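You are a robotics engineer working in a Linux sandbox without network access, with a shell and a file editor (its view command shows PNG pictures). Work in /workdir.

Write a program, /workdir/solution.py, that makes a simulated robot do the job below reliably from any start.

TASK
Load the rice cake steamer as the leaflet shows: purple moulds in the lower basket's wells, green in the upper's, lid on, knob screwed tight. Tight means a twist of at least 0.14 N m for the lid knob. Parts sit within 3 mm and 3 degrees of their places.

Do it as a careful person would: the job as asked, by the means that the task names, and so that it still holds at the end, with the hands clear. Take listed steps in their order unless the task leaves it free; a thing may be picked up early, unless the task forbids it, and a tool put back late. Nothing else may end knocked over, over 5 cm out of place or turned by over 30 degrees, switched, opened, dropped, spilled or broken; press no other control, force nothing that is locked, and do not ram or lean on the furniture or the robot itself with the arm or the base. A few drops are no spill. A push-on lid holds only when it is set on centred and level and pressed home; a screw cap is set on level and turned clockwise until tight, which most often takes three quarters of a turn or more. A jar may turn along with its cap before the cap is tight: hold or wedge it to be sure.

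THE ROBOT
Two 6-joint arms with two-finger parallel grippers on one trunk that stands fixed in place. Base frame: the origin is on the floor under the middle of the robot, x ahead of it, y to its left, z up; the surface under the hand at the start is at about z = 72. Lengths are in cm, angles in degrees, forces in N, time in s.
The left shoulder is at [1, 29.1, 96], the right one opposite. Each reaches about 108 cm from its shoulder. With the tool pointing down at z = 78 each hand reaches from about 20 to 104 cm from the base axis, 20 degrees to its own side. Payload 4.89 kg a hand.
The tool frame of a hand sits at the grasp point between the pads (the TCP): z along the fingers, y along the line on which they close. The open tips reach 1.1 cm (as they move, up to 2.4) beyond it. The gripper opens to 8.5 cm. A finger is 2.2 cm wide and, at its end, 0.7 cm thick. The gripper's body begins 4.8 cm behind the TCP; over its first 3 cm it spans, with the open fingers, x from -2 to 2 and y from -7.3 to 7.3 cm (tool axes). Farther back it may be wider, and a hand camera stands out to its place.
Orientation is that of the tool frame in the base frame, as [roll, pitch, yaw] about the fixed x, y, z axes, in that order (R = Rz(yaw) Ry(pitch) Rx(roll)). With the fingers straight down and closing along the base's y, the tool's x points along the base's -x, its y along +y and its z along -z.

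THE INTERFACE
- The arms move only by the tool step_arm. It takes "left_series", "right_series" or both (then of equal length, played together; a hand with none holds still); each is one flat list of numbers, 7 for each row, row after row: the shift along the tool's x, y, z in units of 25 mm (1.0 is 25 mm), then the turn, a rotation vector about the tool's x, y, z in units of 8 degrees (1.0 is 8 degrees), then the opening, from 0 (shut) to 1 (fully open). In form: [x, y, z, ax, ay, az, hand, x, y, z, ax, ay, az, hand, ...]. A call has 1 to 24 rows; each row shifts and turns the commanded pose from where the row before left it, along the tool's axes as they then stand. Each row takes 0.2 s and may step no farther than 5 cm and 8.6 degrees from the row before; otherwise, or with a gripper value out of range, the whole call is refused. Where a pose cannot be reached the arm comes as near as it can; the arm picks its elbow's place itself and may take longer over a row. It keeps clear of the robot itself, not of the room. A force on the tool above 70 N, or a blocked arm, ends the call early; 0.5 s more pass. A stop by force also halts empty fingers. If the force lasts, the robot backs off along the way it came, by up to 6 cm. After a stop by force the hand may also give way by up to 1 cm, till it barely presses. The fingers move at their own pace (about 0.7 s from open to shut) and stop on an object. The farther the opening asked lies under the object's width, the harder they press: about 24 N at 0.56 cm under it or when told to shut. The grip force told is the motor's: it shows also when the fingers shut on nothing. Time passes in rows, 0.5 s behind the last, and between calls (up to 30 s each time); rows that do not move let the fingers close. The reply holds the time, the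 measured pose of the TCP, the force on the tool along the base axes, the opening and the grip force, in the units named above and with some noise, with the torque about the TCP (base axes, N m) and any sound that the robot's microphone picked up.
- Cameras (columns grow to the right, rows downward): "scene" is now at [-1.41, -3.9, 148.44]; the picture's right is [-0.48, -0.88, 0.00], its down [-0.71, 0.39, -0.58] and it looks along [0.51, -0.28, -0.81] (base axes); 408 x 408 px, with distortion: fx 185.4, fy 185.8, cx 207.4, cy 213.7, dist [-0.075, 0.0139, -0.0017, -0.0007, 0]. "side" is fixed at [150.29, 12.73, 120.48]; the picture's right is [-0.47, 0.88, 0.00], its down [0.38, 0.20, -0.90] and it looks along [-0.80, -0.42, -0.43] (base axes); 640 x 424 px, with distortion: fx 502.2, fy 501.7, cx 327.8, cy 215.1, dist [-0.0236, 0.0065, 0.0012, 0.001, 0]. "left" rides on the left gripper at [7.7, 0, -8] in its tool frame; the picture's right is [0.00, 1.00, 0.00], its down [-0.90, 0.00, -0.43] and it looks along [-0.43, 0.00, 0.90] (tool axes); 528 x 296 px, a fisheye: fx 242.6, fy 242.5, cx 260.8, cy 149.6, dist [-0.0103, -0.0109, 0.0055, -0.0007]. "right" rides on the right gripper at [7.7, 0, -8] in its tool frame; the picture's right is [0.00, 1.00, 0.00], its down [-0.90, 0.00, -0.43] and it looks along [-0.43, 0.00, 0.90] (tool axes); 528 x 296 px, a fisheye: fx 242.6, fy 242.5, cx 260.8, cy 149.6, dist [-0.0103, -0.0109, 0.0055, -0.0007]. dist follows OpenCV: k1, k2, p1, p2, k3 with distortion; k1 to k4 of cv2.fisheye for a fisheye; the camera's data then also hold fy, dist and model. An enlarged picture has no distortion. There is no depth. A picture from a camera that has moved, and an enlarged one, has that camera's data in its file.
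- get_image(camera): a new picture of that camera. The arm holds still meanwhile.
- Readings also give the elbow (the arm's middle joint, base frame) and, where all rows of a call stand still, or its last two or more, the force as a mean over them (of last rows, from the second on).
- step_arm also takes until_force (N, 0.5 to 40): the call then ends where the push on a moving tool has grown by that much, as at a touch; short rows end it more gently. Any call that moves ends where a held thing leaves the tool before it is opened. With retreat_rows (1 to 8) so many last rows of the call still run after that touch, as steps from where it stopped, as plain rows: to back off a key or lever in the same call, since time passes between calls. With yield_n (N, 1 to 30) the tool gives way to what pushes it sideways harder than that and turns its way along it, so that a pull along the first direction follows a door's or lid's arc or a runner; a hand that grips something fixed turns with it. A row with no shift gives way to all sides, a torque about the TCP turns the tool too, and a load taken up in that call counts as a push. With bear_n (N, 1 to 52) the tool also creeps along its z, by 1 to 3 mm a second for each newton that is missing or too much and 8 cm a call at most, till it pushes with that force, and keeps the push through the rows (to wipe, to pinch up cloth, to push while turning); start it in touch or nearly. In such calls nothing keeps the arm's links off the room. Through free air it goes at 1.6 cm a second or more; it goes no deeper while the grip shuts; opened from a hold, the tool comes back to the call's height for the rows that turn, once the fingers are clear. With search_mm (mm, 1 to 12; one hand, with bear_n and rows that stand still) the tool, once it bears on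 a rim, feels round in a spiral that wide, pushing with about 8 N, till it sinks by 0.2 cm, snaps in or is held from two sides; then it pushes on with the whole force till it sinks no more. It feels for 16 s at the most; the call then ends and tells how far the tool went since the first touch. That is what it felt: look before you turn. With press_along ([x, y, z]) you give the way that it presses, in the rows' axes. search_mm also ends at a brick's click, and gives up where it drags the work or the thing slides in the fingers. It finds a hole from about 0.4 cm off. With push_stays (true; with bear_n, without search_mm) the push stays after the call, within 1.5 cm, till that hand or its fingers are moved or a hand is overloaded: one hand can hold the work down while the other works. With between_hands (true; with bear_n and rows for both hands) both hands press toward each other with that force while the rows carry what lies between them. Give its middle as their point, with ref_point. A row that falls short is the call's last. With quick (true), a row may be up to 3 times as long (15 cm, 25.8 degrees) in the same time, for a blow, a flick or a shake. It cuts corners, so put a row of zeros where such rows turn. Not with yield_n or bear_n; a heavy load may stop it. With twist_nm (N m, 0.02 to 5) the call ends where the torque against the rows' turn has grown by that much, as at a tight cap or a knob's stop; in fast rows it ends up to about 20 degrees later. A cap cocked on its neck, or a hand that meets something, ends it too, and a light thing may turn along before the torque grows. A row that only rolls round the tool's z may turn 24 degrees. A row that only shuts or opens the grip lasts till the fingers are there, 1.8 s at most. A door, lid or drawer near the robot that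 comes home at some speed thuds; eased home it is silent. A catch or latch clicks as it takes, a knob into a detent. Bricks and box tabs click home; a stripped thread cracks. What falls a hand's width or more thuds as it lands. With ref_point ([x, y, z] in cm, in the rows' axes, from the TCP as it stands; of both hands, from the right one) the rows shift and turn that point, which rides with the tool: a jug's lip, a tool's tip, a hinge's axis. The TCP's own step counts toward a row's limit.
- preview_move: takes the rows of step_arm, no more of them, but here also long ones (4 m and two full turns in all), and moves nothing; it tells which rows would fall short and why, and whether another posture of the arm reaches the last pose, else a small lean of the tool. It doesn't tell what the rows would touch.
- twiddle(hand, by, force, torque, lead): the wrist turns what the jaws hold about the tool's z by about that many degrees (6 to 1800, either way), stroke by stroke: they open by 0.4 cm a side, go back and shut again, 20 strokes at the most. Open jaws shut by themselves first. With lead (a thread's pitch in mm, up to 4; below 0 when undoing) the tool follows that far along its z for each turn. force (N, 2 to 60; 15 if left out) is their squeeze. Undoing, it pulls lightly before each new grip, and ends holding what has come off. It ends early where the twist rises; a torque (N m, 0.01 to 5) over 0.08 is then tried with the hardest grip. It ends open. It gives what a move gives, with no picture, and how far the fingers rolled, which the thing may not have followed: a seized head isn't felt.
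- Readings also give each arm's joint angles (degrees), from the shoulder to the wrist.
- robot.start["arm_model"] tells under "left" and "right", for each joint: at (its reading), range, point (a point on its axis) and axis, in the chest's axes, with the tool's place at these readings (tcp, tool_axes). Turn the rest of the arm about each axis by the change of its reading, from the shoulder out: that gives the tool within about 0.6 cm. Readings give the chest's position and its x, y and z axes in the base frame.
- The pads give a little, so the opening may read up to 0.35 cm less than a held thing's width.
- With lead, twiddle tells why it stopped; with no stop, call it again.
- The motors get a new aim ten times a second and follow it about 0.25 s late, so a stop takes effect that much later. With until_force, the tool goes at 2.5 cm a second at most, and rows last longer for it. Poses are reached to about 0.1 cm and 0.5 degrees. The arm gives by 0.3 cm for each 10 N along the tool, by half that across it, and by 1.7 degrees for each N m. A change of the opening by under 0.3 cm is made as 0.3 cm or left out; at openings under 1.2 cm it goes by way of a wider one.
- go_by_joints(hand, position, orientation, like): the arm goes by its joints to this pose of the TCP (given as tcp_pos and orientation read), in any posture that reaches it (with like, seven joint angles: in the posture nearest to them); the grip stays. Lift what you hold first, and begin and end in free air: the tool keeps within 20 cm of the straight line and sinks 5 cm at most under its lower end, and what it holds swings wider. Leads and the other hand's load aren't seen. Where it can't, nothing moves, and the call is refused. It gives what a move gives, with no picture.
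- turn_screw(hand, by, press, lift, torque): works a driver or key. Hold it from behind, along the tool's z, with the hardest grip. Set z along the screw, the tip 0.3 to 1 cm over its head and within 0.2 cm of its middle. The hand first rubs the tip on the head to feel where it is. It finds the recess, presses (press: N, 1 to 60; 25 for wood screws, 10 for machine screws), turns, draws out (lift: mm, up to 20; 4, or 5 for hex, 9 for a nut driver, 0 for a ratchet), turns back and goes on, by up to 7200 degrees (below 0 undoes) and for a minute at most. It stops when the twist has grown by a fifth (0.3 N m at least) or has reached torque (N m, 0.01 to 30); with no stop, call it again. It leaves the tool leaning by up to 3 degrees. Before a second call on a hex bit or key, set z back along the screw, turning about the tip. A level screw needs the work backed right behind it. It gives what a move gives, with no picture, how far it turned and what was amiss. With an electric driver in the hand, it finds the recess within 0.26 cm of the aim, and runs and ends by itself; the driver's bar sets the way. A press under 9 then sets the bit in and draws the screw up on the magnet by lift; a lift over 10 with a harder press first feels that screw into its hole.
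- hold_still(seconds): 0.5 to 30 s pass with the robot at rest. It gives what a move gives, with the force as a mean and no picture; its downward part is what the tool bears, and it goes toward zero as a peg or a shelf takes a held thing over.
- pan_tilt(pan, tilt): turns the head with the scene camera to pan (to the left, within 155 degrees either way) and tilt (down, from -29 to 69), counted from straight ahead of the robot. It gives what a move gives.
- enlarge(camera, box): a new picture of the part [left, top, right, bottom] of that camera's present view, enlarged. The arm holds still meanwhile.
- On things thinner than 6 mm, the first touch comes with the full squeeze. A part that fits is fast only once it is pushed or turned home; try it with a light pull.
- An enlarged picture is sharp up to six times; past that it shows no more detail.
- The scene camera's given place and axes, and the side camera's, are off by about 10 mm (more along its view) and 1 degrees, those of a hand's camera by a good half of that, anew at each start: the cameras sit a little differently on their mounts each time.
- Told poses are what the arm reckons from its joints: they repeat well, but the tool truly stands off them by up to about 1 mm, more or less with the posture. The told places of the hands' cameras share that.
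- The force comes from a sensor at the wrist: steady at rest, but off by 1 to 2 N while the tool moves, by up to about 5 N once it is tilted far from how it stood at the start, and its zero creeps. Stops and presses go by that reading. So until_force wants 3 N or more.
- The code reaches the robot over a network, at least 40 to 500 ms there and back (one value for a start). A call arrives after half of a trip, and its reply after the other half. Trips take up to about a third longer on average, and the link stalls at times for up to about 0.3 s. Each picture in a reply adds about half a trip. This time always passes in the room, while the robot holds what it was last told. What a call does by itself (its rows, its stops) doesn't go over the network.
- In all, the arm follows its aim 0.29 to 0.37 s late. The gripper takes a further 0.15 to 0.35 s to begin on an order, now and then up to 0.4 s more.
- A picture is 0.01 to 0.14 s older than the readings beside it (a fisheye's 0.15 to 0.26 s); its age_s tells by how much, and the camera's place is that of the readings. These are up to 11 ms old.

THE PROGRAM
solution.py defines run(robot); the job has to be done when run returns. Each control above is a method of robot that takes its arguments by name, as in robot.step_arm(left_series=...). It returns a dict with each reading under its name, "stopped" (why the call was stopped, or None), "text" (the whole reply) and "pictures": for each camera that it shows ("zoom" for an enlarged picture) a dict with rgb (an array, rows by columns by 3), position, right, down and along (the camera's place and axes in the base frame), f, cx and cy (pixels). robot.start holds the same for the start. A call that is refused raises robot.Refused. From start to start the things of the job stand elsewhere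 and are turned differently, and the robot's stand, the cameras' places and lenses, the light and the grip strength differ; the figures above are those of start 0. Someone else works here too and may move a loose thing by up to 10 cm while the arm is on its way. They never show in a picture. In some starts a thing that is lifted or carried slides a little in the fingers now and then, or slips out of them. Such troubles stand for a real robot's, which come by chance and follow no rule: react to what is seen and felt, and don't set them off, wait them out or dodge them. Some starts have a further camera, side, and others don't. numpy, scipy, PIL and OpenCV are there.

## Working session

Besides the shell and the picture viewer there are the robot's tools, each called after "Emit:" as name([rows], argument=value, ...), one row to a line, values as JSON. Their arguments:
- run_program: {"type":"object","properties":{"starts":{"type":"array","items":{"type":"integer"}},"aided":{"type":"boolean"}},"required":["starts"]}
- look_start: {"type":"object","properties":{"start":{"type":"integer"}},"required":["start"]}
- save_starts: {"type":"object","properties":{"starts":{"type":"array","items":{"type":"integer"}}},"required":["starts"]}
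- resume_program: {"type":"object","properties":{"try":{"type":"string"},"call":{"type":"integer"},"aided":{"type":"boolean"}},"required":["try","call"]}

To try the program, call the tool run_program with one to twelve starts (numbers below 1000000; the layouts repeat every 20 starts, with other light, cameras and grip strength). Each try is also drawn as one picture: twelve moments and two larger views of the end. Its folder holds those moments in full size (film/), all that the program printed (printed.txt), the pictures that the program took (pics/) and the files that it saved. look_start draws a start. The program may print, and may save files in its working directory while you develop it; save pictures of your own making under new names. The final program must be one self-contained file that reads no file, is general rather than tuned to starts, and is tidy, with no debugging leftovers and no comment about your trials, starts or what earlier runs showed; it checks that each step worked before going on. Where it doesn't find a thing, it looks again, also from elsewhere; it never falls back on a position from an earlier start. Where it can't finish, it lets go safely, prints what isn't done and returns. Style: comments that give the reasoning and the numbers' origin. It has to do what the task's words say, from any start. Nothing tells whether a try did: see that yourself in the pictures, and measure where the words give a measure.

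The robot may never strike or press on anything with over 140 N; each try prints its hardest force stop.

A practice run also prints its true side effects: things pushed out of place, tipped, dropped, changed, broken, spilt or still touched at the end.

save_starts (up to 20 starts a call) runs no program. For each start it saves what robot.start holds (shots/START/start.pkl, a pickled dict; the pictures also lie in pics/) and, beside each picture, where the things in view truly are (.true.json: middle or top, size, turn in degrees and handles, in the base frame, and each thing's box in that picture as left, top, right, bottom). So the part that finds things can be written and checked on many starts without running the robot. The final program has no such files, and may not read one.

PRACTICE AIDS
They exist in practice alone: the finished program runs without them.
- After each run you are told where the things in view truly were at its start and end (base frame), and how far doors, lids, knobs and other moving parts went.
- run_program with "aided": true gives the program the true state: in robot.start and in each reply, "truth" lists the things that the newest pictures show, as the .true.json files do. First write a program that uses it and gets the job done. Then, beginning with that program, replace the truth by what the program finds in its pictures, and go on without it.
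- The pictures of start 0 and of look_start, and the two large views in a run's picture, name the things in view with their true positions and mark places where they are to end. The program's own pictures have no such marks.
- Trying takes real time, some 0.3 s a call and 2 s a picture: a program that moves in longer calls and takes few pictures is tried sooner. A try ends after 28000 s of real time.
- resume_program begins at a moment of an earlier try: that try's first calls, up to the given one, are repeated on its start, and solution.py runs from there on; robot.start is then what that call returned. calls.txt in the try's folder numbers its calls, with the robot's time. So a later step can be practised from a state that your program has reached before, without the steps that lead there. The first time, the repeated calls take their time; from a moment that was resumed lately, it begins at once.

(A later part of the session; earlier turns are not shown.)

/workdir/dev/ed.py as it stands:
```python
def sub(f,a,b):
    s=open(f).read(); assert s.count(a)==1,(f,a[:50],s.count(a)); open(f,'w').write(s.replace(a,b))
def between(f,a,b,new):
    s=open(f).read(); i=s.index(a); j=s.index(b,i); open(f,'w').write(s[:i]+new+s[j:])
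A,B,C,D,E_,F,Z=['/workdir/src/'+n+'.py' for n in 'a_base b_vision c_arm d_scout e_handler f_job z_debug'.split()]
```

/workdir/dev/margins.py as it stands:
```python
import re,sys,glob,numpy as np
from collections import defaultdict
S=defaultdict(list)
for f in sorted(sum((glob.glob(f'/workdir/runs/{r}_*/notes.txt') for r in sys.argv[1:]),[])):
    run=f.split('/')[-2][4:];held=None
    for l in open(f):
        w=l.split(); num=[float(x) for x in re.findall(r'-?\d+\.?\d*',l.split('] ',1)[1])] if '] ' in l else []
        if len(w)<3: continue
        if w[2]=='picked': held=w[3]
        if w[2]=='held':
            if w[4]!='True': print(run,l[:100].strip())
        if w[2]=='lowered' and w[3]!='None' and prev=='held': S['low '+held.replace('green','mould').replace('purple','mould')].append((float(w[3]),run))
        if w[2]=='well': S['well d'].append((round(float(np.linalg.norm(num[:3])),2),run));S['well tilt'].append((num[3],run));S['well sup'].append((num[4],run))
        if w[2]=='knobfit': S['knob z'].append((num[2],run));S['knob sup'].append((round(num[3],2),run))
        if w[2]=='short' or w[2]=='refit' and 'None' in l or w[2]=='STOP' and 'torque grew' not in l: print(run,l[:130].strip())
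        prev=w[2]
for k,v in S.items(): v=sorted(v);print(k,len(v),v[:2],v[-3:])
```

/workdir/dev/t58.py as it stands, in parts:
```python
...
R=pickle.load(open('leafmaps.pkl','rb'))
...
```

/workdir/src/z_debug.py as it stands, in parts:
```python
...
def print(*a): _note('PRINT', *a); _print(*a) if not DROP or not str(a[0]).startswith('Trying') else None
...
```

Emit:
run_program(starts=[512,513,514,515,516,517,518,519,534,535,554,555])

```text
start 512: the program ran to its end; ended at 738 s after 324 calls; force stops 0; side effects: none; picture: runs/050_start512/film.png
truly, at the start (base frame, cm): steamer pot middle [72.0, -32.7, 74.7], turned -180.0 degrees; steamer basket middle [95.2, -35.9, 74.4], turned 142.0 degrees; purple cake mould middle [84.5, -19.1, 73.4], turned 6.0 degrees; purple cake mould middle [91.9, -19.0, 73.4], turned -82.0 degrees; purple cake mould middle [64.8, -12.3, 73.4], turned -39.0 degrees; purple cake mould middle [74.4, -17.5, 73.4], turned -39.0 degrees; purple cake mould middle [89.0, -12.3, 73.4], turned -54.0 degrees; steamer basket middle [48.5, -35.9, 74.4], turned -142.0 degrees; green cake mould middle [41.0, -11.8, 73.4], turned 66.0 degrees; green cake mould middle [30.7, -16.5, 73.4], turned -32.0 degrees; green cake mould middle [51.6, -16.8, 73.4], turned -75.0 degrees; green cake mould middle [37.9, -18.5, 73.4], turned 178.0 degrees; green cake mould middle [51.4, -10.7, 73.4], turned -79.0 degrees; steamer lid middle [105.8, -19.3, 73.9], turned 173.0 degrees; lid knob middle [29.4, -28.4, 73.4], turned 52.0 degrees; steamer leaflet middle [70.5, -54.3, 85.3], turned -180.0 degrees
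truly, at the end (base frame, cm): steamer pot middle [72.0, -32.7, 74.7], turned 180.0 degrees; steamer basket middle [72.0, -32.6, 79.1], turned 180.0 degrees; purple cake mould middle [76.5, -34.2, 78.5], turned 67.0 degrees; purple cake mould middle [74.8, -29.0, 78.5], turned -81.0 degrees; purple cake mould middle [67.7, -34.2, 78.5], turned -171.0 degrees; purple cake mould middle [69.4, -29.0, 78.5], turned -109.0 degrees; purple cake mould middle [72.1, -37.3, 78.5], turned -73.0 degrees; steamer basket middle [72.1, -32.7, 83.2], turned 180.0 degrees; green cake mould middle [74.8, -29.0, 82.6], turned 126.0 degrees; green cake mould middle [67.6, -34.0, 82.6], turned 8.0 degrees; green cake mould middle [76.5, -34.1, 82.6], turned -15.0 degrees; green cake mould middle [69.4, -28.9, 82.6], turned 63.0 degrees; green cake mould middle [72.0, -37.2, 82.6], turned -110.0 degrees; steamer lid middle [72.2, -32.6, 86.8], turned 171.0 degrees; lid knob middle [72.2, -32.6, 89.1], turned -97.0 degrees; steamer leaflet middle [70.5, -54.3, 85.3], turned -180.0 degrees
Trying again: the fingers missed the purple mould.
The knob is tight at 0.24 N m.
The steamer is loaded and closed.

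start 513: the program ran to its end; ended at 596 s after 308 calls; force stops 0; side effects: none; picture: runs/050_start513/film.png
truly, at the start (base frame, cm): steamer pot middle [72.0, -32.7, 74.7], turned -180.0 degrees; steamer basket middle [95.2, -35.9, 74.4], turned 142.0 degrees; purple cake mould middle [73.5, -12.2, 73.4], turned -89.0 degrees; purple cake mould middle [84.3, -15.7, 73.4], turned 89.0 degrees; purple cake mould middle [53.8, -18.5, 73.4], turned -67.0 degrees; purple cake mould middle [70.7, -19.1, 73.4], turned -100.0 degrees; purple cake mould middle [36.1, -18.7, 73.4], turned 23.0 degrees; steamer basket middle [48.5, -35.9, 74.4], turned -142.0 degrees; green cake mould middle [44.4, -18.4, 73.4], turned 136.0 degrees; green cake mould middle [64.0, -17.6, 73.4], turned 177.0 degrees; green cake mould middle [57.3, -10.7, 73.4], turned -98.0 degrees; green cake mould middle [27.7, -20.7, 73.4], turned 86.0 degrees; green cake mould middle [46.9, -11.5, 73.4], turned -76.0 degrees; steamer lid middle [106.3, -19.2, 73.9], turned 174.0 degrees; lid knob middle [31.6, -40.0, 73.4], turned 102.0 degrees; steamer leaflet middle [72.0, -53.8, 85.3], turned -180.0 degrees
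truly, at the end (base frame, cm): steamer pot middle [72.0, -32.7, 74.7], turned 180.0 degrees; steamer basket middle [72.1, -32.7, 79.1], turned 180.0 degrees; purple cake mould middle [76.4, -34.1, 78.5], turned 151.0 degrees; purple cake mould middle [72.1, -37.3, 78.5], turned 60.0 degrees; purple cake mould middle [69.3, -28.9, 78.5], turned -7.0 degrees; purple cake mould middle [74.7, -29.0, 78.5], turned -150.0 degrees; purple cake mould middle [67.6, -34.1, 78.5], turned 73.0 degrees; steamer basket middle [72.0, -32.7, 83.2], turned 180.0 degrees; green cake mould middle [69.3, -28.8, 82.6], turned -164.0 degrees; green cake mould middle [71.9, -37.2, 82.6], turned -143.0 degrees; green cake mould middle [76.4, -34.0, 82.6], turned -19.0 degrees; green cake mould middle [67.5, -34.0, 82.6], turned 126.0 degrees; green cake mould middle [74.7, -28.9, 82.6], turned 173.0 degrees; steamer lid middle [72.0, -32.8, 86.8], turned 170.0 degrees; lid knob middle [72.0, -32.8, 89.1], turned 1.0 degrees; steamer leaflet middle [72.0, -53.8, 85.3], turned -180.0 degrees
The knob is tight at 0.24 N m.
The steamer is loaded and closed.

start 514: the program ran to its end; ended at 642 s after 309 calls; force stops 0; side effects: none; picture: runs/050_start514/film.png
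truly, at the start (base frame, cm): steamer pot middle [69.8, -34.0, 74.7], turned 180.0 degrees; steamer basket middle [95.2, -35.9, 74.4], turned 142.0 degrees; purple cake mould middle [64.6, -19.4, 73.4], turned 34.0 degrees; purple cake mould middle [77.5, -18.3, 73.4], turned 75.0 degrees; purple cake mould middle [44.7, -20.0, 73.4], turned 69.0 degrees; purple cake mould middle [55.2, -35.3, 73.4], turned 133.0 degrees; purple cake mould middle [90.3, -18.0, 73.4], turned 173.0 degrees; steamer basket middle [33.3, -40.7, 74.4], turned -70.0 degrees; green cake mould middle [51.4, -20.6, 73.4], turned -34.0 degrees; green cake mould middle [63.0, -12.8, 73.4], turned 161.0 degrees; green cake mould middle [36.2, -22.5, 73.4], turned -75.0 degrees; green cake mould middle [29.4, -21.4, 73.4], turned 102.0 degrees; green cake mould middle [36.8, -13.9, 73.4], turned -119.0 degrees; steamer lid middle [107.0, -19.1, 73.9], turned -179.0 degrees; lid knob middle [29.1, -15.6, 73.4], turned -95.0 degrees; steamer leaflet middle [72.0, -53.8, 85.3], turned -180.0 degrees
truly, at the end (base frame, cm): steamer pot middle [69.8, -34.0, 74.7], turned 180.0 degrees; steamer basket middle [69.8, -33.9, 79.1], turned 180.0 degrees; purple cake mould middle [72.6, -30.2, 78.5], turned 114.0 degrees; purple cake mould middle [74.3, -35.4, 78.5], turned -45.0 degrees; purple cake mould middle [65.5, -35.4, 78.5], turned 120.0 degrees; purple cake mould middle [67.2, -30.2, 78.5], turned 72.0 degrees; purple cake mould middle [69.8, -38.6, 78.5], turned 142.0 degrees; steamer basket middle [69.8, -33.9, 83.2], turned 180.0 degrees; green cake mould middle [74.3, -35.3, 82.6], turned -154.0 degrees; green cake mould middle [69.9, -38.6, 82.6], turned 131.0 degrees; green cake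 mould middle [67.2, -30.2, 82.6], turned 15.0 degrees; green cake mould middle [65.5, -35.3, 82.6], turned -9.0 degrees; green cake mould middle [72.7, -30.2, 82.6], turned -50.0 degrees; steamer lid middle [69.9, -33.9, 86.8], turned 172.0 degrees; lid knob middle [69.9, -33.9, 89.1], turned 174.0 degrees; steamer leaflet middle [72.0, -53.8, 85.3], turned -180.0 degrees
The knob is tight at 0.26 N m.
The steamer is loaded and closed.

start 515: the program ran to its end; ended at 637 s after 333 calls; force stops 0; side effects: none; picture: runs/050_start515/film.png
truly, at the start (base frame, cm): steamer pot middle [72.0, -27.7, 74.7], turned -180.0 degrees; steamer basket middle [95.2, -30.9, 74.4], turned 142.0 degrees; purple cake mould middle [81.9, -7.4, 73.4], turned -15.0 degrees; purple cake mould middle [91.8, -11.9, 73.4], turned -141.0 degrees; purple cake mould middle [77.6, -15.2, 73.4], turned 70.0 degrees; purple cake mould middle [51.7, -13.2, 73.4], turned -92.0 degrees; purple cake mould middle [66.8, -13.2, 73.4], turned 12.0 degrees; steamer basket middle [48.5, -30.9, 74.4], turned -142.0 degrees; green cake mould middle [58.6, -7.4, 73.4], turned -129.0 degrees; green cake mould middle [44.1, -6.7, 73.4], turned 174.0 degrees; green cake mould middle [34.9, -13.8, 73.4], turned -164.0 degrees; green cake mould middle [30.2, -24.7, 73.4], turned -70.0 degrees; green cake mould middle [74.1, -7.6, 73.4], turned 139.0 degrees; steamer lid middle [107.6, -15.2, 73.9], turned 176.0 degrees; lid knob middle [31.4, -36.5, 73.4], turned 157.0 degrees; steamer leaflet middle [72.8, -49.5, 85.3], turned -180.0 degrees
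truly, at the end (base frame, cm): steamer pot middle [72.0, -27.7, 74.7], turned 180.0 degrees; steamer basket middle [71.9, -27.7, 79.1], turned -180.0 degrees; purple cake mould middle [76.3, -29.1, 78.5], turned 45.0 degrees; purple cake mould middle [72.0, -32.3, 78.5], turned -161.0 degrees; purple cake mould middle [74.7, -24.0, 78.5], turned 39.0 degrees; purple cake mould middle [67.6, -29.1, 78.5], turned -42.0 degrees; purple cake mould middle [69.2, -24.0, 78.5], turned 82.0 degrees; steamer basket middle [72.0, -27.7, 83.2], turned 180.0 degrees; green cake mould middle [76.3, -29.1, 82.6], turned -70.0 degrees; green cake mould middle [74.7, -23.9, 82.6], turned 63.0 degrees; green cake mould middle [69.3, -23.9, 82.6], turned -104.0 degrees; green cake mould middle [67.6, -29.0, 82.6], turned -20.0 degrees; green cake mould middle [72.0, -32.2, 82.6], turned 108.0 degrees; steamer lid middle [71.9, -27.6, 86.8], turned 166.0 degrees; lid knob middle [71.9, -27.6, 89.1], turned 144.0 degrees; steamer leaflet middle [72.8, -49.5, 85.3], turned -180.0 degrees
The knob is tight at 0.22 N m.
The steamer is loaded and closed.

start 516: the program ran to its end; ended at 639 s after 325 calls; force stops 0; side effects: none; picture: runs/050_start516/film.png
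truly, at the start (base frame, cm): steamer pot middle [70.6, -32.5, 74.7], turned -177.0 degrees; steamer basket middle [97.2, -35.5, 74.4], turned 148.0 degrees; purple cake mould middle [66.5, -13.7, 73.4], turned 121.0 degrees; purple cake mould middle [93.6, -13.0, 73.4], turned 106.0 degrees; purple cake mould middle [59.4, -13.2, 73.4], turned 78.0 degrees; purple cake mould middle [80.8, -13.9, 73.4], turned 12.0 degrees; purple cake mould middle [41.5, -11.8, 73.4], turned -120.0 degrees; steamer basket middle [47.3, -32.8, 74.4], turned -5.0 degrees; green cake mould middle [32.7, -14.6, 73.4], turned -49.0 degrees; green cake mould middle [52.8, -17.7, 73.4], turned -33.0 degrees; green cake mould middle [30.1, -32.1, 73.4], turned 11.0 degrees; green cake mould middle [29.2, -22.6, 73.4], turned -155.0 degrees; green cake mould middle [50.2, -9.7, 73.4], turned 160.0 degrees; steamer lid middle [107.2, -19.7, 73.9], turned -180.0 degrees; lid knob middle [40.0, -48.4, 73.4], turned 83.0 degrees; steamer leaflet middle [72.0, -53.8, 85.3], turned -180.0 degrees
truly, at the end (base frame, cm): steamer pot middle [70.6, -32.5, 74.7], turned -178.0 degrees; steamer basket middle [70.6, -32.5, 79.1], turned -177.0 degrees; purple cake mould middle [67.8, -28.9, 78.5], turned -154.0 degrees; purple cake mould middle [70.9, -37.1, 78.5], turned 43.0 degrees; purple cake mould middle [73.1, -28.6, 78.5], turned 98.0 degrees; purple cake mould middle [75.1, -33.7, 78.5], turned -99.0 degrees; purple cake mould middle [66.3, -34.1, 78.5], turned -70.0 degrees; steamer basket middle [70.7, -32.5, 83.2], turned -177.0 degrees; green cake mould middle [73.3, -28.6, 82.6], turned -169.0 degrees; green cake mould middle [75.2, -33.7, 82.6], turned -124.0 degrees; green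 cake mould middle [66.3, -34.1, 82.6], turned 61.0 degrees; green cake mould middle [67.8, -28.9, 82.6], turned -96.0 degrees; green cake mould middle [70.9, -37.1, 82.6], turned 170.0 degrees; steamer lid middle [70.7, -32.5, 86.8], turned 177.0 degrees; lid knob middle [70.7, -32.5, 89.1], turned 11.0 degrees; steamer leaflet middle [72.0, -53.8, 85.3], turned -180.0 degrees
Trying again: the fingers missed the purple mould.
The knob is tight at 0.21 N m.
The steamer is loaded and closed.

start 517: the program ran to its end; ended at 616 s after 323 calls; force stops 0; side effects: none; picture: runs/050_start517/film.png
truly, at the start (base frame, cm): steamer pot middle [72.0, -32.7, 74.7], turned -180.0 degrees; steamer basket middle [96.8, -34.6, 74.4], turned 146.0 degrees; purple cake mould middle [81.6, -13.7, 73.4], turned -50.0 degrees; purple cake mould middle [92.2, -17.3, 73.4], turned 44.0 degrees; purple cake mould middle [91.9, -9.9, 73.4], turned -55.0 degrees; purple cake mould middle [42.1, -15.2, 73.4], turned 26.0 degrees; purple cake mould middle [34.5, -12.4, 73.4], turned -96.0 degrees; steamer basket middle [48.5, -35.9, 74.4], turned -142.0 degrees; green cake mould middle [29.2, -39.8, 73.4], turned -149.0 degrees; green cake mould middle [64.2, -16.3, 73.4], turned 73.0 degrees; green cake mould middle [71.2, -12.5, 73.4], turned 126.0 degrees; green cake mould middle [30.4, -19.3, 73.4], turned -47.0 degrees; green cake mould middle [49.1, -13.1, 73.4], turned -94.0 degrees; steamer lid middle [107.2, -19.7, 73.9], turned -180.0 degrees; lid knob middle [30.7, -32.6, 73.4], turned 143.0 degrees; steamer leaflet middle [72.0, -53.8, 85.3], turned -180.0 degrees
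truly, at the end (base frame, cm): steamer pot middle [72.0, -32.7, 74.7], turned 180.0 degrees; steamer basket middle [72.0, -32.7, 79.1], turned -180.0 degrees; purple cake mould middle [74.8, -28.9, 78.5], turned -100.0 degrees; purple cake mould middle [76.5, -34.1, 78.5], turned -67.0 degrees; purple cake mould middle [72.0, -37.3, 78.5], turned -86.0 degrees; purple cake mould middle [69.4, -28.9, 78.5], turned 85.0 degrees; purple cake mould middle [67.6, -34.2, 78.5], turned 134.0 degrees; steamer basket middle [72.0, -32.6, 83.2], turned 180.0 degrees; green cake mould middle [67.6, -33.9, 82.6], turned -130.0 degrees; green cake mould middle [76.4, -34.0, 82.6], turned 153.0 degrees; green cake mould middle [72.0, -37.2, 82.6], turned 165.0 degrees; green cake mould middle [69.4, -28.8, 82.6], turned 13.0 degrees; green cake mould middle [74.8, -28.8, 82.6], turned 155.0 degrees; steamer lid middle [72.1, -32.7, 86.8], turned 169.0 degrees; lid knob middle [72.1, -32.7, 89.1], turned 61.0 degrees; steamer leaflet middle [72.0, -53.8, 85.3], turned -180.0 degrees
Trying again: the fingers missed the purple mould.
The knob is tight at 0.22 N m.
The steamer is loaded and closed.

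start 518: the program ran to its end; ended at 708 s after 347 calls; force stops 0; side effects: none; picture: runs/050_start518/film.png
truly, at the start (base frame, cm): steamer pot middle [72.0, -27.7, 74.7], turned -180.0 degrees; steamer basket middle [96.5, -30.4, 74.4], turned 140.0 degrees; purple cake mould middle [75.2, -6.5, 73.4], turned -46.0 degrees; purple cake mould middle [91.9, -8.5, 73.4], turned -148.0 degrees; purple cake mould middle [84.5, -9.1, 73.4], turned -28.0 degrees; purple cake mould middle [77.5, -13.2, 73.4], turned 167.0 degrees; purple cake mould middle [62.6, -11.3, 73.4], turned -132.0 degrees; steamer basket middle [48.5, -30.9, 74.4], turned -142.0 degrees; green cake mould middle [46.8, -8.1, 73.4], turned -170.0 degrees; green cake mould middle [28.6, -17.1, 73.4], turned -108.0 degrees; green cake mould middle [29.4, -7.9, 73.4], turned -112.0 degrees; green cake mould middle [39.5, -8.9, 73.4], turned 122.0 degrees; green cake mould middle [55.3, -8.7, 73.4], turned -145.0 degrees; steamer lid middle [106.5, -13.7, 73.9], turned -180.0 degrees; lid knob middle [30.9, -26.5, 73.4], turned -160.0 degrees; steamer leaflet middle [72.0, -48.9, 85.3], turned -180.0 degrees
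truly, at the end (base frame, cm): steamer pot middle [72.0, -27.7, 74.7], turned 180.0 degrees; steamer basket middle [72.0, -27.6, 79.1], turned 180.0 degrees; purple cake mould middle [69.3, -23.9, 78.5], turned 9.0 degrees; purple cake mould middle [72.0, -32.3, 78.5], turned 172.0 degrees; purple cake mould middle [76.4, -29.1, 78.5], turned 32.0 degrees; purple cake mould middle [74.8, -24.0, 78.5], turned 178.0 degrees; purple cake mould middle [67.7, -29.1, 78.5], turned -83.0 degrees; steamer basket middle [72.0, -27.7, 83.2], turned 180.0 degrees; green cake mould middle [76.5, -29.0, 82.6], turned -111.0 degrees; green cake mould middle [67.6, -29.0, 82.6], turned -88.0 degrees; green cake mould middle [69.3, -23.8, 82.6], turned -62.0 degrees; green cake mould middle [74.8, -23.9, 82.6], turned -168.0 degrees; green cake mould middle [72.0, -32.2, 82.6], turned -176.0 degrees; steamer lid middle [72.1, -27.8, 86.8], turned 172.0 degrees; lid knob middle [72.1, -27.8, 89.1], turned 141.0 degrees; steamer leaflet middle [72.0, -48.9, 85.3], turned -180.0 degrees
Trying again: the fingers missed the purple mould.
The knob is tight at 0.23 N m.
The steamer is loaded and closed.

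start 519: the program ran to its end; ended at 686 s after 331 calls; force stops 0; side effects: none; picture: runs/050_start519/film.png
truly, at the start (base frame, cm): steamer pot middle [72.0, -32.7, 74.7], turned -180.0 degrees; steamer basket middle [95.2, -35.9, 74.4], turned 142.0 degrees; purple cake mould middle [80.9, -19.0, 73.4], turned 168.0 degrees; purple cake mould middle [91.7, -17.9, 73.4], turned 160.0 degrees; purple cake mould middle [71.2, -20.2, 73.4], turned -80.0 degrees; purple cake mould middle [87.5, -10.0, 73.4], turned 122.0 degrees; purple cake mould middle [77.6, -12.4, 73.4], turned -56.0 degrees; steamer basket middle [48.5, -35.9, 74.4], turned -142.0 degrees; green cake mould middle [49.6, -15.7, 73.4], turned 135.0 degrees; green cake mould middle [37.0, -9.1, 73.4], turned 124.0 degrees; green cake mould middle [29.0, -23.4, 73.4], turned 16.0 degrees; green cake mould middle [64.0, -15.2, 73.4], turned -91.0 degrees; green cake mould middle [39.5, -18.5, 73.4], turned -123.0 degrees; steamer lid middle [108.5, -20.0, 73.9], turned 175.0 degrees; lid knob middle [27.7, -30.0, 73.4], turned 153.0 degrees; steamer leaflet middle [72.0, -53.8, 85.3], turned -180.0 degrees
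truly, at the end (base frame, cm): steamer pot middle [72.0, -32.7, 74.7], turned 180.0 degrees; steamer basket middle [72.1, -32.7, 79.1], turned 180.0 degrees; purple cake mould middle [74.7, -29.0, 78.5], turned -132.0 degrees; purple cake mould middle [72.0, -37.3, 78.5], turned -180.0 degrees; purple cake mould middle [67.7, -34.1, 78.5], turned -170.0 degrees; purple cake mould middle [76.5, -34.2, 78.5], turned 22.0 degrees; purple cake mould middle [69.3, -29.0, 78.5], turned -166.0 degrees; steamer basket middle [72.0, -32.7, 83.2], turned 180.0 degrees; green cake mould middle [76.4, -34.1, 82.6], turned -165.0 degrees; green cake mould middle [74.8, -28.9, 82.6], turned -169.0 degrees; green cake mould middle [67.6, -34.1, 82.6], turned -104.0 degrees; green cake mould middle [72.0, -37.3, 82.6], turned -122.0 degrees; green cake mould middle [69.3, -29.0, 82.6], turned -63.0 degrees; steamer lid middle [72.0, -32.8, 86.8], turned 179.0 degrees; lid knob middle [72.0, -32.8, 89.1], turned 86.0 degrees; steamer leaflet middle [72.0, -53.8, 85.3], turned -180.0 degrees
The knob is tight at 0.26 N m.
The steamer is loaded and closed.

start 534: the program ran to its end; ended at 658 s after 323 calls; force stops 0; side effects: none; picture: runs/050_start534/film.png
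truly, at the start (base frame, cm): steamer pot middle [69.8, -34.0, 74.7], turned 180.0 degrees; steamer basket middle [95.2, -35.9, 74.4], turned 142.0 degrees; purple cake mould middle [64.6, -19.5, 73.4], turned 34.0 degrees; purple cake mould middle [77.5, -18.4, 73.4], turned 75.0 degrees; purple cake mould middle [44.6, -20.1, 73.4], turned 69.0 degrees; purple cake mould middle [55.2, -35.4, 73.4], turned 133.0 degrees; purple cake mould middle [90.3, -18.0, 73.4], turned 173.0 degrees; steamer basket middle [33.2, -40.8, 74.4], turned -71.0 degrees; green cake mould middle [51.4, -20.6, 73.4], turned -34.0 degrees; green cake mould middle [63.0, -12.8, 73.4], turned 161.0 degrees; green cake mould middle [36.2, -22.5, 73.4], turned -75.0 degrees; green cake mould middle [29.4, -21.4, 73.4], turned 102.0 degrees; green cake mould middle [36.8, -14.0, 73.4], turned -119.0 degrees; steamer lid middle [107.0, -19.1, 73.9], turned -179.0 degrees; lid knob middle [29.1, -15.6, 73.4], turned -95.0 degrees; steamer leaflet middle [72.0, -53.9, 85.3], turned -180.0 degrees
truly, at the end (base frame, cm): steamer pot middle [69.8, -34.0, 74.7], turned 180.0 degrees; steamer basket middle [69.8, -33.9, 79.1], turned 180.0 degrees; purple cake mould middle [72.6, -30.2, 78.5], turned -66.0 degrees; purple cake mould middle [74.2, -35.4, 78.5], turned -45.0 degrees; purple cake mould middle [65.5, -35.4, 78.5], turned -60.0 degrees; purple cake mould middle [67.1, -30.2, 78.5], turned 92.0 degrees; purple cake mould middle [69.8, -38.6, 78.5], turned 142.0 degrees; steamer basket middle [69.8, -34.0, 83.2], turned 179.0 degrees; green cake mould middle [74.3, -35.5, 82.6], turned 46.0 degrees; green cake mould middle [69.9, -38.6, 82.6], turned 170.0 degrees; green cake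 mould middle [67.1, -30.2, 82.6], turned -76.0 degrees; green cake mould middle [65.5, -35.4, 82.6], turned -9.0 degrees; green cake mould middle [72.7, -30.3, 82.6], turned -60.0 degrees; steamer lid middle [69.8, -34.0, 86.8], turned 171.0 degrees; lid knob middle [69.8, -34.0, 89.1], turned 165.0 degrees; steamer leaflet middle [72.0, -53.9, 85.3], turned -180.0 degrees
Trying again: the fingers missed the green mould.
The knob is tight at 0.23 N m.
The steamer is loaded and closed.

start 535: the program ran to its end; ended at 644 s after 347 calls; force stops 0; side effects: none; picture: runs/050_start535/film.png
truly, at the start (base frame, cm): steamer pot middle [72.0, -27.7, 74.7], turned -180.0 degrees; steamer basket middle [95.2, -30.9, 74.4], turned 142.0 degrees; purple cake mould middle [81.9, -7.3, 73.4], turned -15.0 degrees; purple cake mould middle [91.8, -11.8, 73.4], turned -141.0 degrees; purple cake mould middle [77.6, -15.2, 73.4], turned 70.0 degrees; purple cake mould middle [51.7, -13.2, 73.4], turned -92.0 degrees; purple cake mould middle [66.8, -13.2, 73.4], turned 12.0 degrees; steamer basket middle [48.5, -30.9, 74.4], turned -142.0 degrees; green cake mould middle [58.6, -7.4, 73.4], turned -129.0 degrees; green cake mould middle [44.1, -6.7, 73.4], turned 174.0 degrees; green cake mould middle [34.9, -13.7, 73.4], turned -164.0 degrees; green cake mould middle [30.2, -24.7, 73.4], turned -70.0 degrees; green cake mould middle [74.1, -7.6, 73.4], turned 139.0 degrees; steamer lid middle [107.6, -15.2, 73.9], turned 176.0 degrees; lid knob middle [31.4, -36.5, 73.4], turned 157.0 degrees; steamer leaflet middle [72.8, -49.4, 85.3], turned -180.0 degrees
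truly, at the end (base frame, cm): steamer pot middle [72.0, -27.7, 74.7], turned 180.0 degrees; steamer basket middle [72.1, -27.7, 79.1], turned -180.0 degrees; purple cake mould middle [76.4, -29.1, 78.5], turned 45.0 degrees; purple cake mould middle [72.1, -32.2, 78.5], turned -161.0 degrees; purple cake mould middle [74.7, -23.9, 78.5], turned 64.0 degrees; purple cake mould middle [67.7, -29.1, 78.5], turned 138.0 degrees; purple cake mould middle [69.3, -24.0, 78.5], turned 92.0 degrees; steamer basket middle [72.1, -27.7, 83.2], turned 180.0 degrees; green cake mould middle [76.5, -29.1, 82.6], turned -69.0 degrees; green cake mould middle [74.8, -23.9, 82.6], turned -116.0 degrees; green cake mould middle [69.3, -24.0, 82.6], turned -98.0 degrees; green cake mould middle [67.6, -29.2, 82.6], turned -78.0 degrees; green cake mould middle [72.1, -32.3, 82.6], turned 109.0 degrees; steamer lid middle [72.0, -27.7, 86.8], turned 162.0 degrees; lid knob middle [72.0, -27.7, 89.1], turned 96.0 degrees; steamer leaflet middle [72.8, -49.4, 85.3], turned -180.0 degrees
Trying again: the fingers missed the green mould.
The knob is tight at 0.22 N m.
The steamer is loaded and closed.

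start 554: the program ran to its end; ended at 671 s after 307 calls; force stops 0; side effects: none; picture: runs/050_start554/film.png
truly, at the start (base frame, cm): steamer pot middle [69.8, -34.0, 74.7], turned 180.0 degrees; steamer basket middle [95.2, -35.9, 74.4], turned 142.0 degrees; purple cake mould middle [64.6, -19.4, 73.4], turned 34.0 degrees; purple cake mould middle [77.5, -18.3, 73.4], turned 75.0 degrees; purple cake mould middle [44.7, -20.0, 73.4], turned 69.0 degrees; purple cake mould middle [55.2, -35.3, 73.4], turned 133.0 degrees; purple cake mould middle [90.3, -18.0, 73.4], turned 173.0 degrees; steamer basket middle [33.3, -40.7, 74.4], turned -70.0 degrees; green cake mould middle [51.4, -20.6, 73.4], turned -34.0 degrees; green cake mould middle [63.0, -12.8, 73.4], turned 161.0 degrees; green cake mould middle [36.2, -22.5, 73.4], turned -75.0 degrees; green cake mould middle [29.4, -21.4, 73.4], turned 102.0 degrees; green cake mould middle [36.8, -13.9, 73.4], turned -119.0 degrees; steamer lid middle [107.0, -19.1, 73.9], turned -179.0 degrees; lid knob middle [29.1, -15.6, 73.4], turned -95.0 degrees; steamer leaflet middle [72.0, -53.8, 85.3], turned -180.0 degrees
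truly, at the end (base frame, cm): steamer pot middle [69.8, -34.0, 74.7], turned 180.0 degrees; steamer basket middle [69.9, -33.9, 79.1], turned 180.0 degrees; purple cake mould middle [72.6, -30.2, 78.5], turned -56.0 degrees; purple cake mould middle [74.2, -35.3, 78.5], turned -46.0 degrees; purple cake mould middle [65.4, -35.3, 78.5], turned 119.0 degrees; purple cake mould middle [67.1, -30.1, 78.5], turned 93.0 degrees; purple cake mould middle [69.8, -38.5, 78.5], turned 143.0 degrees; steamer basket middle [69.8, -33.9, 83.2], turned 180.0 degrees; green cake mould middle [74.2, -35.4, 82.6], turned -155.0 degrees; green cake mould middle [69.7, -38.6, 82.6], turned 130.0 degrees; green cake mould middle [67.0, -30.2, 82.6], turned -165.0 degrees; green cake mould middle [65.3, -35.4, 82.6], turned 171.0 degrees; green cake mould middle [72.5, -30.2, 82.6], turned -60.0 degrees; steamer lid middle [69.8, -33.9, 86.8], turned 176.0 degrees; lid knob middle [69.8, -33.9, 89.1], turned 180.0 degrees; steamer leaflet middle [72.0, -53.8, 85.3], turned -180.0 degrees
The knob is tight at 0.24 N m.
The steamer is loaded and closed.

start 555: the program ran to its end; ended at 688 s after 331 calls; force stops 0; side effects: none; picture: runs/050_start555/film.png
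truly, at the start (base frame, cm): steamer pot middle [72.0, -27.7, 74.7], turned -180.0 degrees; steamer basket middle [95.2, -30.9, 74.4], turned 142.0 degrees; purple cake mould middle [81.9, -7.4, 73.4], turned -15.0 degrees; purple cake mould middle [91.8, -11.9, 73.4], turned -141.0 degrees; purple cake mould middle [77.6, -15.2, 73.4], turned 70.0 degrees; purple cake mould middle [51.7, -13.2, 73.4], turned -92.0 degrees; purple cake mould middle [66.8, -13.2, 73.4], turned 12.0 degrees; steamer basket middle [48.5, -30.9, 74.4], turned -142.0 degrees; green cake mould middle [58.6, -7.4, 73.4], turned -129.0 degrees; green cake mould middle [44.1, -6.7, 73.4], turned 174.0 degrees; green cake mould middle [34.9, -13.8, 73.4], turned -164.0 degrees; green cake mould middle [30.2, -24.7, 73.4], turned -70.0 degrees; green cake mould middle [74.1, -7.6, 73.4], turned 139.0 degrees; steamer lid middle [107.6, -15.2, 73.9], turned 176.0 degrees; lid knob middle [31.4, -36.5, 73.4], turned 157.0 degrees; steamer leaflet middle [72.8, -49.5, 85.3], turned -180.0 degrees
truly, at the end (base frame, cm): steamer pot middle [72.0, -27.7, 74.7], turned 180.0 degrees; steamer basket middle [72.0, -27.7, 79.1], turned -180.0 degrees; purple cake mould middle [76.4, -29.1, 78.5], turned 45.0 degrees; purple cake mould middle [72.1, -32.4, 78.5], turned -162.0 degrees; purple cake mould middle [74.8, -23.9, 78.5], turned 60.0 degrees; purple cake mould middle [67.6, -29.2, 78.5], turned -42.0 degrees; purple cake mould middle [69.4, -23.9, 78.5], turned -89.0 degrees; steamer basket middle [72.0, -27.7, 83.2], turned -180.0 degrees; green cake mould middle [76.4, -29.1, 82.6], turned -69.0 degrees; green cake mould middle [74.7, -23.9, 82.6], turned -126.0 degrees; green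 cake mould middle [69.3, -23.9, 82.6], turned -96.0 degrees; green cake mould middle [67.7, -29.2, 82.6], turned 170.0 degrees; green cake mould middle [72.1, -32.3, 82.6], turned 111.0 degrees; steamer lid middle [72.0, -27.8, 86.8], turned -170.0 degrees; lid knob middle [72.0, -27.8, 89.1], turned 97.0 degrees; steamer leaflet middle [72.8, -49.5, 85.3], turned -180.0 degrees
The knob is tight at 0.23 N m.
The steamer is loaded and closed.
```

```bash
cd /workdir; python3 dev/margins.py 050; grep -h survey runs/049_*/notes.txt runs/050_*/notes.txt | awk '{print $1}' | sort | uniq -c; cd dev; cat >> t58.py <<'E'
    for i in np.argsort(A[:,0,0])[:8]: print(R[i][0],A[i,:,:2].ravel())
E
OMP_NUM_THREADS=1 timeout 400 python3 t58.py | tail -8
```

```text
low basket 24 [(-0.16, 'start518'), (-0.15, 'start518')] [(-0.04, 'start515'), (-0.04, 'start519'), (-0.03, 'start513')]
low mould 120 [(-0.11, 'start516'), (-0.1, 'start517')] [(0.08, 'start517'), (0.15, 'start516'), (0.16, 'start512')]
well d 120 [(0.02, 'start518'), (0.02, 'start535')] [(0.17, 'start516'), (0.17, 'start516'), (0.17, 'start534')]
well tilt 120 [(0.3, 'start516'), (0.4, 'start512')] [(1.9, 'start515'), (2.0, 'start535'), (2.3, 'start535')]
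well sup 120 [(0.8, 'start517'), (0.82, 'start514')] [(0.99, 'start515'), (0.99, 'start535'), (0.99, 'start555')]
low lid 12 [(-0.03, 'start535'), (-0.01, 'start512')] [(0.04, 'start554'), (0.27, 'start534'), (0.28, 'start517')]
low knob 12 [(-0.72, 'start554'), (-0.71, 'start516')] [(-0.07, 'start517'), (-0.05, 'start513'), (-0.04, 'start515')]
knob z 12 [(-0.04, 'start519'), (-0.03, 'start514')] [(0.02, 'start518'), (0.02, 'start535'), (0.05, 'start555')]
knob sup 12 [(0.94, 'start516'), (0.98, 'start517')] [(1.0, 'start519'), (1.0, 'start534'), (1.0, 'start555')]
      2 [20
     22 [21
031_start139 [0.62 0.41 0.67 0.42 0.74 0.46]
035_start213 [0.64 0.35 0.71 0.39 0.75 0.41]
043_start253 [0.67 0.4  0.71 0.39 0.77 0.41]
041_start259 [0.67 0.4  0.68 0.43 0.78 0.45]
035_start219 [0.68 0.42 0.68 0.4  0.75 0.44]
038_start226 [0.71 0.44 0.73 0.47 0.82 0.46]
035_start206 [0.72 0.42 0.75 0.48 0.82 0.49]
043_start223 [0.73 0.49 0.8  0.49 0.79 0.51]
```

```bash
cd /workdir && grep -n "best, best_score" -B25 -A25 src/b_vision.py | sed -n 1,90p; cat dev/build.sh
```

```text
500-    for kind, cue in (('purple', 'is purple'), ('green', 'is green'), ('knob', 'is grey')):
501-        radius, height = RADIUS[kind], HEIGHT[kind] - 0.4
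502-        moat = (radius + 0.5, radius + 1.2)
503-        for spot in round_spots(view, cue, table + height, radius - 0.3, moat, 0.2, 0.7):
504-            pose, support = fit_edges([view], kind, Pose(spot - height * UP))
505-            if support > (0.6 if kind == 'knob' else 0.3):
506-                keep(kind, pose.p, support)
507-    return found
508-
509-
510-def find_leaflet(views, pot):
511-    """The middle of the leaflet's foot edge, with x along it and y toward the pot; or None.
512-
513-    On the table's plane, that edge is where the table gives way to paper in every view, over
514-    just the leaflet's width. It faces the pot.
515-    """
516-    step = 0.4
517-    along, across = np.moveaxis(square_grid(24.0, step)[..., :2], -1, 0)
518-    front = (np.abs(along) < LEAFLET_WIDTH / 2) & (across > 0.3) & (across < 2.0)
519-    sheet = (np.abs(along) < LEAFLET_WIDTH / 2) & (across < -0.3) & (across > -3.0)
520-    ends = (np.abs(along) > LEAFLET_WIDTH / 2 + 0.5) & (np.abs(across + 0.7) < 1.0)
521-    grid = square_grid(56.0, step)
522-    paper = np.fmin.reduce([view.sample('is grey', grid + pot.p) for view in views], axis=0)
523-    paper[span(grid) < PAN_RADIUS + 1] = np.nan
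524-    middle = (len(grid) - 1) / 2
525:    best, best_score = None, 0.6
526-    for yaw in np.arange(0, 360, 2.0):
527-        spin = cv2.getRotationMatrix2D((middle, middle), yaw, 1.0)
528-        image = cv2.warpAffine(paper, spin, paper.shape, flags=cv2.INTER_NEAREST,
529-                               borderValue=np.nan)
530-        inner, shown = mean_under(image, sheet)
531-        before, beside = mean_under(image, front)[0], mean_under(image, ends)[0]
532-        score = (inner * shown - before - 0.3 * beside) * (grid[..., 1] < 0) * (span(grid) < 30)
533-        if score.max() > best_score:
534-            best_score = score.max()
535-            best = upright(pot.p, yaw) * Pose(grid.reshape(-1, 3)[score.argmax()])
536-    return best
#!/bin/bash
# build.sh [final]
cd /workdir/src
if [ "$1" = final ]; then cat [a-y]_*.py | grep -v '^ *_note(' > ../solution.py; else cat [a-z]_*.py > ../solution.py; fi
python3 -c "import ast;ast.parse(open('/workdir/solution.py').read())" && wc -l ../solution.py
```

```bash
cd /workdir && python3 - <<'E'
import sys
sys.path.insert(0,'dev')
from ed import *
sub(B,"    best, best_score = None, 0.6\n","    best, best_score = None, 0.5  # 1 is a perfect edge; the print on the sheet takes some off\n")
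E
dev/build.sh final; python3 dev/lint.py; grep -n "_note\|DROP\|pickle\|open(\|truth\|debug" solution.py | head; cp solution.py dev/final_v3.py; sed -n 1,140p solution.py
```

```text
2082 ../solution.py
unused top ['run']
Trouble unused methods []
Failure unused methods []
Pose unused methods []
Part unused methods []
View unused methods []
Arm unused methods []
Room unused methods []
Scout unused methods []
Handler unused methods []
Job unused methods []
unread attrs set()
undefined set()
126:HANDLE_DROP, HANDLE_THICKNESS = 1.55, 0.8       # the handle's top lies this far under the rim
186:    top = HEIGHT[kind] - HANDLE_DROP
241:            rings += [(x, y, 0, 1.2, 0, height - HANDLE_DROP)
676:    top = HEIGHT['pot'] - HANDLE_DROP
"""Load the rice cake steamer with the right arm, guided by its hand camera.

The leaflet's steps are: a basket on the pot, five purple moulds into its wells, the second
basket on the first, five green moulds, the lid, the knob. All handles end in line, and the odd
well of each basket points to the leaflet.

Every part is looked at just before it is gripped, measured again in the hand just before it is
set down, lowered till it is felt to sit, and looked at once more after it has been let go.
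Lengths are in cm, angles in degrees, forces in N.
"""
import heapq
from collections import namedtuple
from itertools import islice, product

import cv2
import numpy as np
from scipy.ndimage import gaussian_filter1d
from scipy.optimize import least_squares
from scipy.spatial import cKDTree
from scipy.spatial.transform import Rotation


class Trouble(Exception):
    """A step has not worked, and is worth another look and another try."""


class Failure(Exception):
    """The job cannot be finished."""


# ---------------------------------------------------------------------------------------------
# Geometry

UP = np.array([0.0, 0.0, 1.0])


def turn(vector):
    """The rotation matrix of a rotation vector in degrees."""
    return Rotation.from_rotvec(np.radians(vector)).as_matrix()


def turn_vector(matrix):
    return np.degrees(Rotation.from_matrix(matrix).as_rotvec())


def heading(angle):
    """Level unit vectors at these angles from x."""
    a = np.radians(angle)
    return np.stack([np.cos(a), np.sin(a), np.zeros_like(a)], axis=-1)


def bearing(vector):
    return np.degrees(np.arctan2(vector[1], vector[0]))


def wrap(angle):
    return (angle + 180.0) % 360.0 - 180.0


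def span(vectors):
    """Level length: the height is left out."""
    return np.hypot(vectors[..., 0], vectors[..., 1])


def angle_between(a, b):
    return np.degrees(np.arctan2(np.linalg.norm(np.cross(a, b)), a @ b))


def box_corners(xs, ys, zs):
    return np.array(list(product(xs, ys, zs)), float)


class Pose:
    """A place p with axes R. A part's origin is the middle of its foot, with z up its axis."""

    def __init__(self, p=(0, 0, 0), R=None):
        self.p = np.array(p, float)
        self.R = np.eye(3) if R is None else R

    def __mul__(self, other):
        return Pose(self(other.p), self.R @ other.R)

    def __call__(self, points):
        return self.p + np.asarray(points, float) @ self.R.T

    def inverse(self):
        return Pose(-self.p @ self.R, self.R.T)

    def nudged(self, change):
        """Shifted by change[:3] and turned about its origin by change[3:], in base axes."""
        return Pose(self.p + change[:3], turn(change[3:]) @ self.R)

    def raised(self, height, way=UP):
        return Pose(self.p + height * way, self.R)

    @property
    def yaw(self):
        return bearing(self.R[:, 0])

    @property
    def tilt(self):
        return angle_between(self.R[:, 2], UP)


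def upright(p, yaw=0.0):
    return Pose(p, turn(yaw * UP))


def hand_axes(yaw, lean=0.0):
    """Tool axes, fingers down. At yaw 0 they close along y and the camera is on the robot's side.

    A positive lean swings the fingers away from the camera's side, which lowers the camera.
    """
    return turn(yaw * UP) @ np.diag([-1.0, 1.0, -1.0]) @ turn([0, -lean, 0])


# ---------------------------------------------------------------------------------------------
# The parts. Sizes were measured in calibrated hand-camera pictures and by touch; heights count
# from a part's foot.

TABLE_GUESS = 72.0          # from the robot's description; the calibration measures it
PAN_RADIUS = 8.5            # pot and baskets alike
PAN_WALL = 0.4
NESTING = 0.7               # the foot of a basket or the lid sinks this far into the rim below
HANDLE_END, HANDLE_WIDTH = 10.3, 3.9
HANDLE_DROP, HANDLE_THICKNESS = 1.55, 0.8       # the handle's top lies this far under the rim
FLOOR = 0.4                 # a basket's floor
WELL_DEPTH = 0.6
WELLS = 4.6 * heading(90 + 72 * np.arange(5)) + FLOOR * UP
ROW_PITCH = 0.646           # between rows of steam holes, which run from handle to handle
DOME_TOP = 2.7              # the lid without its stud
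LEAFLET_WIDTH, LEAFLET_DEPTH, LEAFLET_HEIGHT = 42.0, 19.3, 26.5
LEAFLET_SETBACK = 13.5      # of its top edge behind its foot edge
COLOURS = ('purple', 'green')
PANS = ('pot', 'basket')
LARGE = (*PANS, 'lid')

# Circles (radius, height) on each part's surface, from the foot up.
UNDERSIDE = ((2.6, 0.0), (5.3, 0.0), (8.0, 0.0), (PAN_RADIUS, NESTING))
MOULD = ((1.3, 0.0), (1.95, 2.6), (1.95, 2.8))
```

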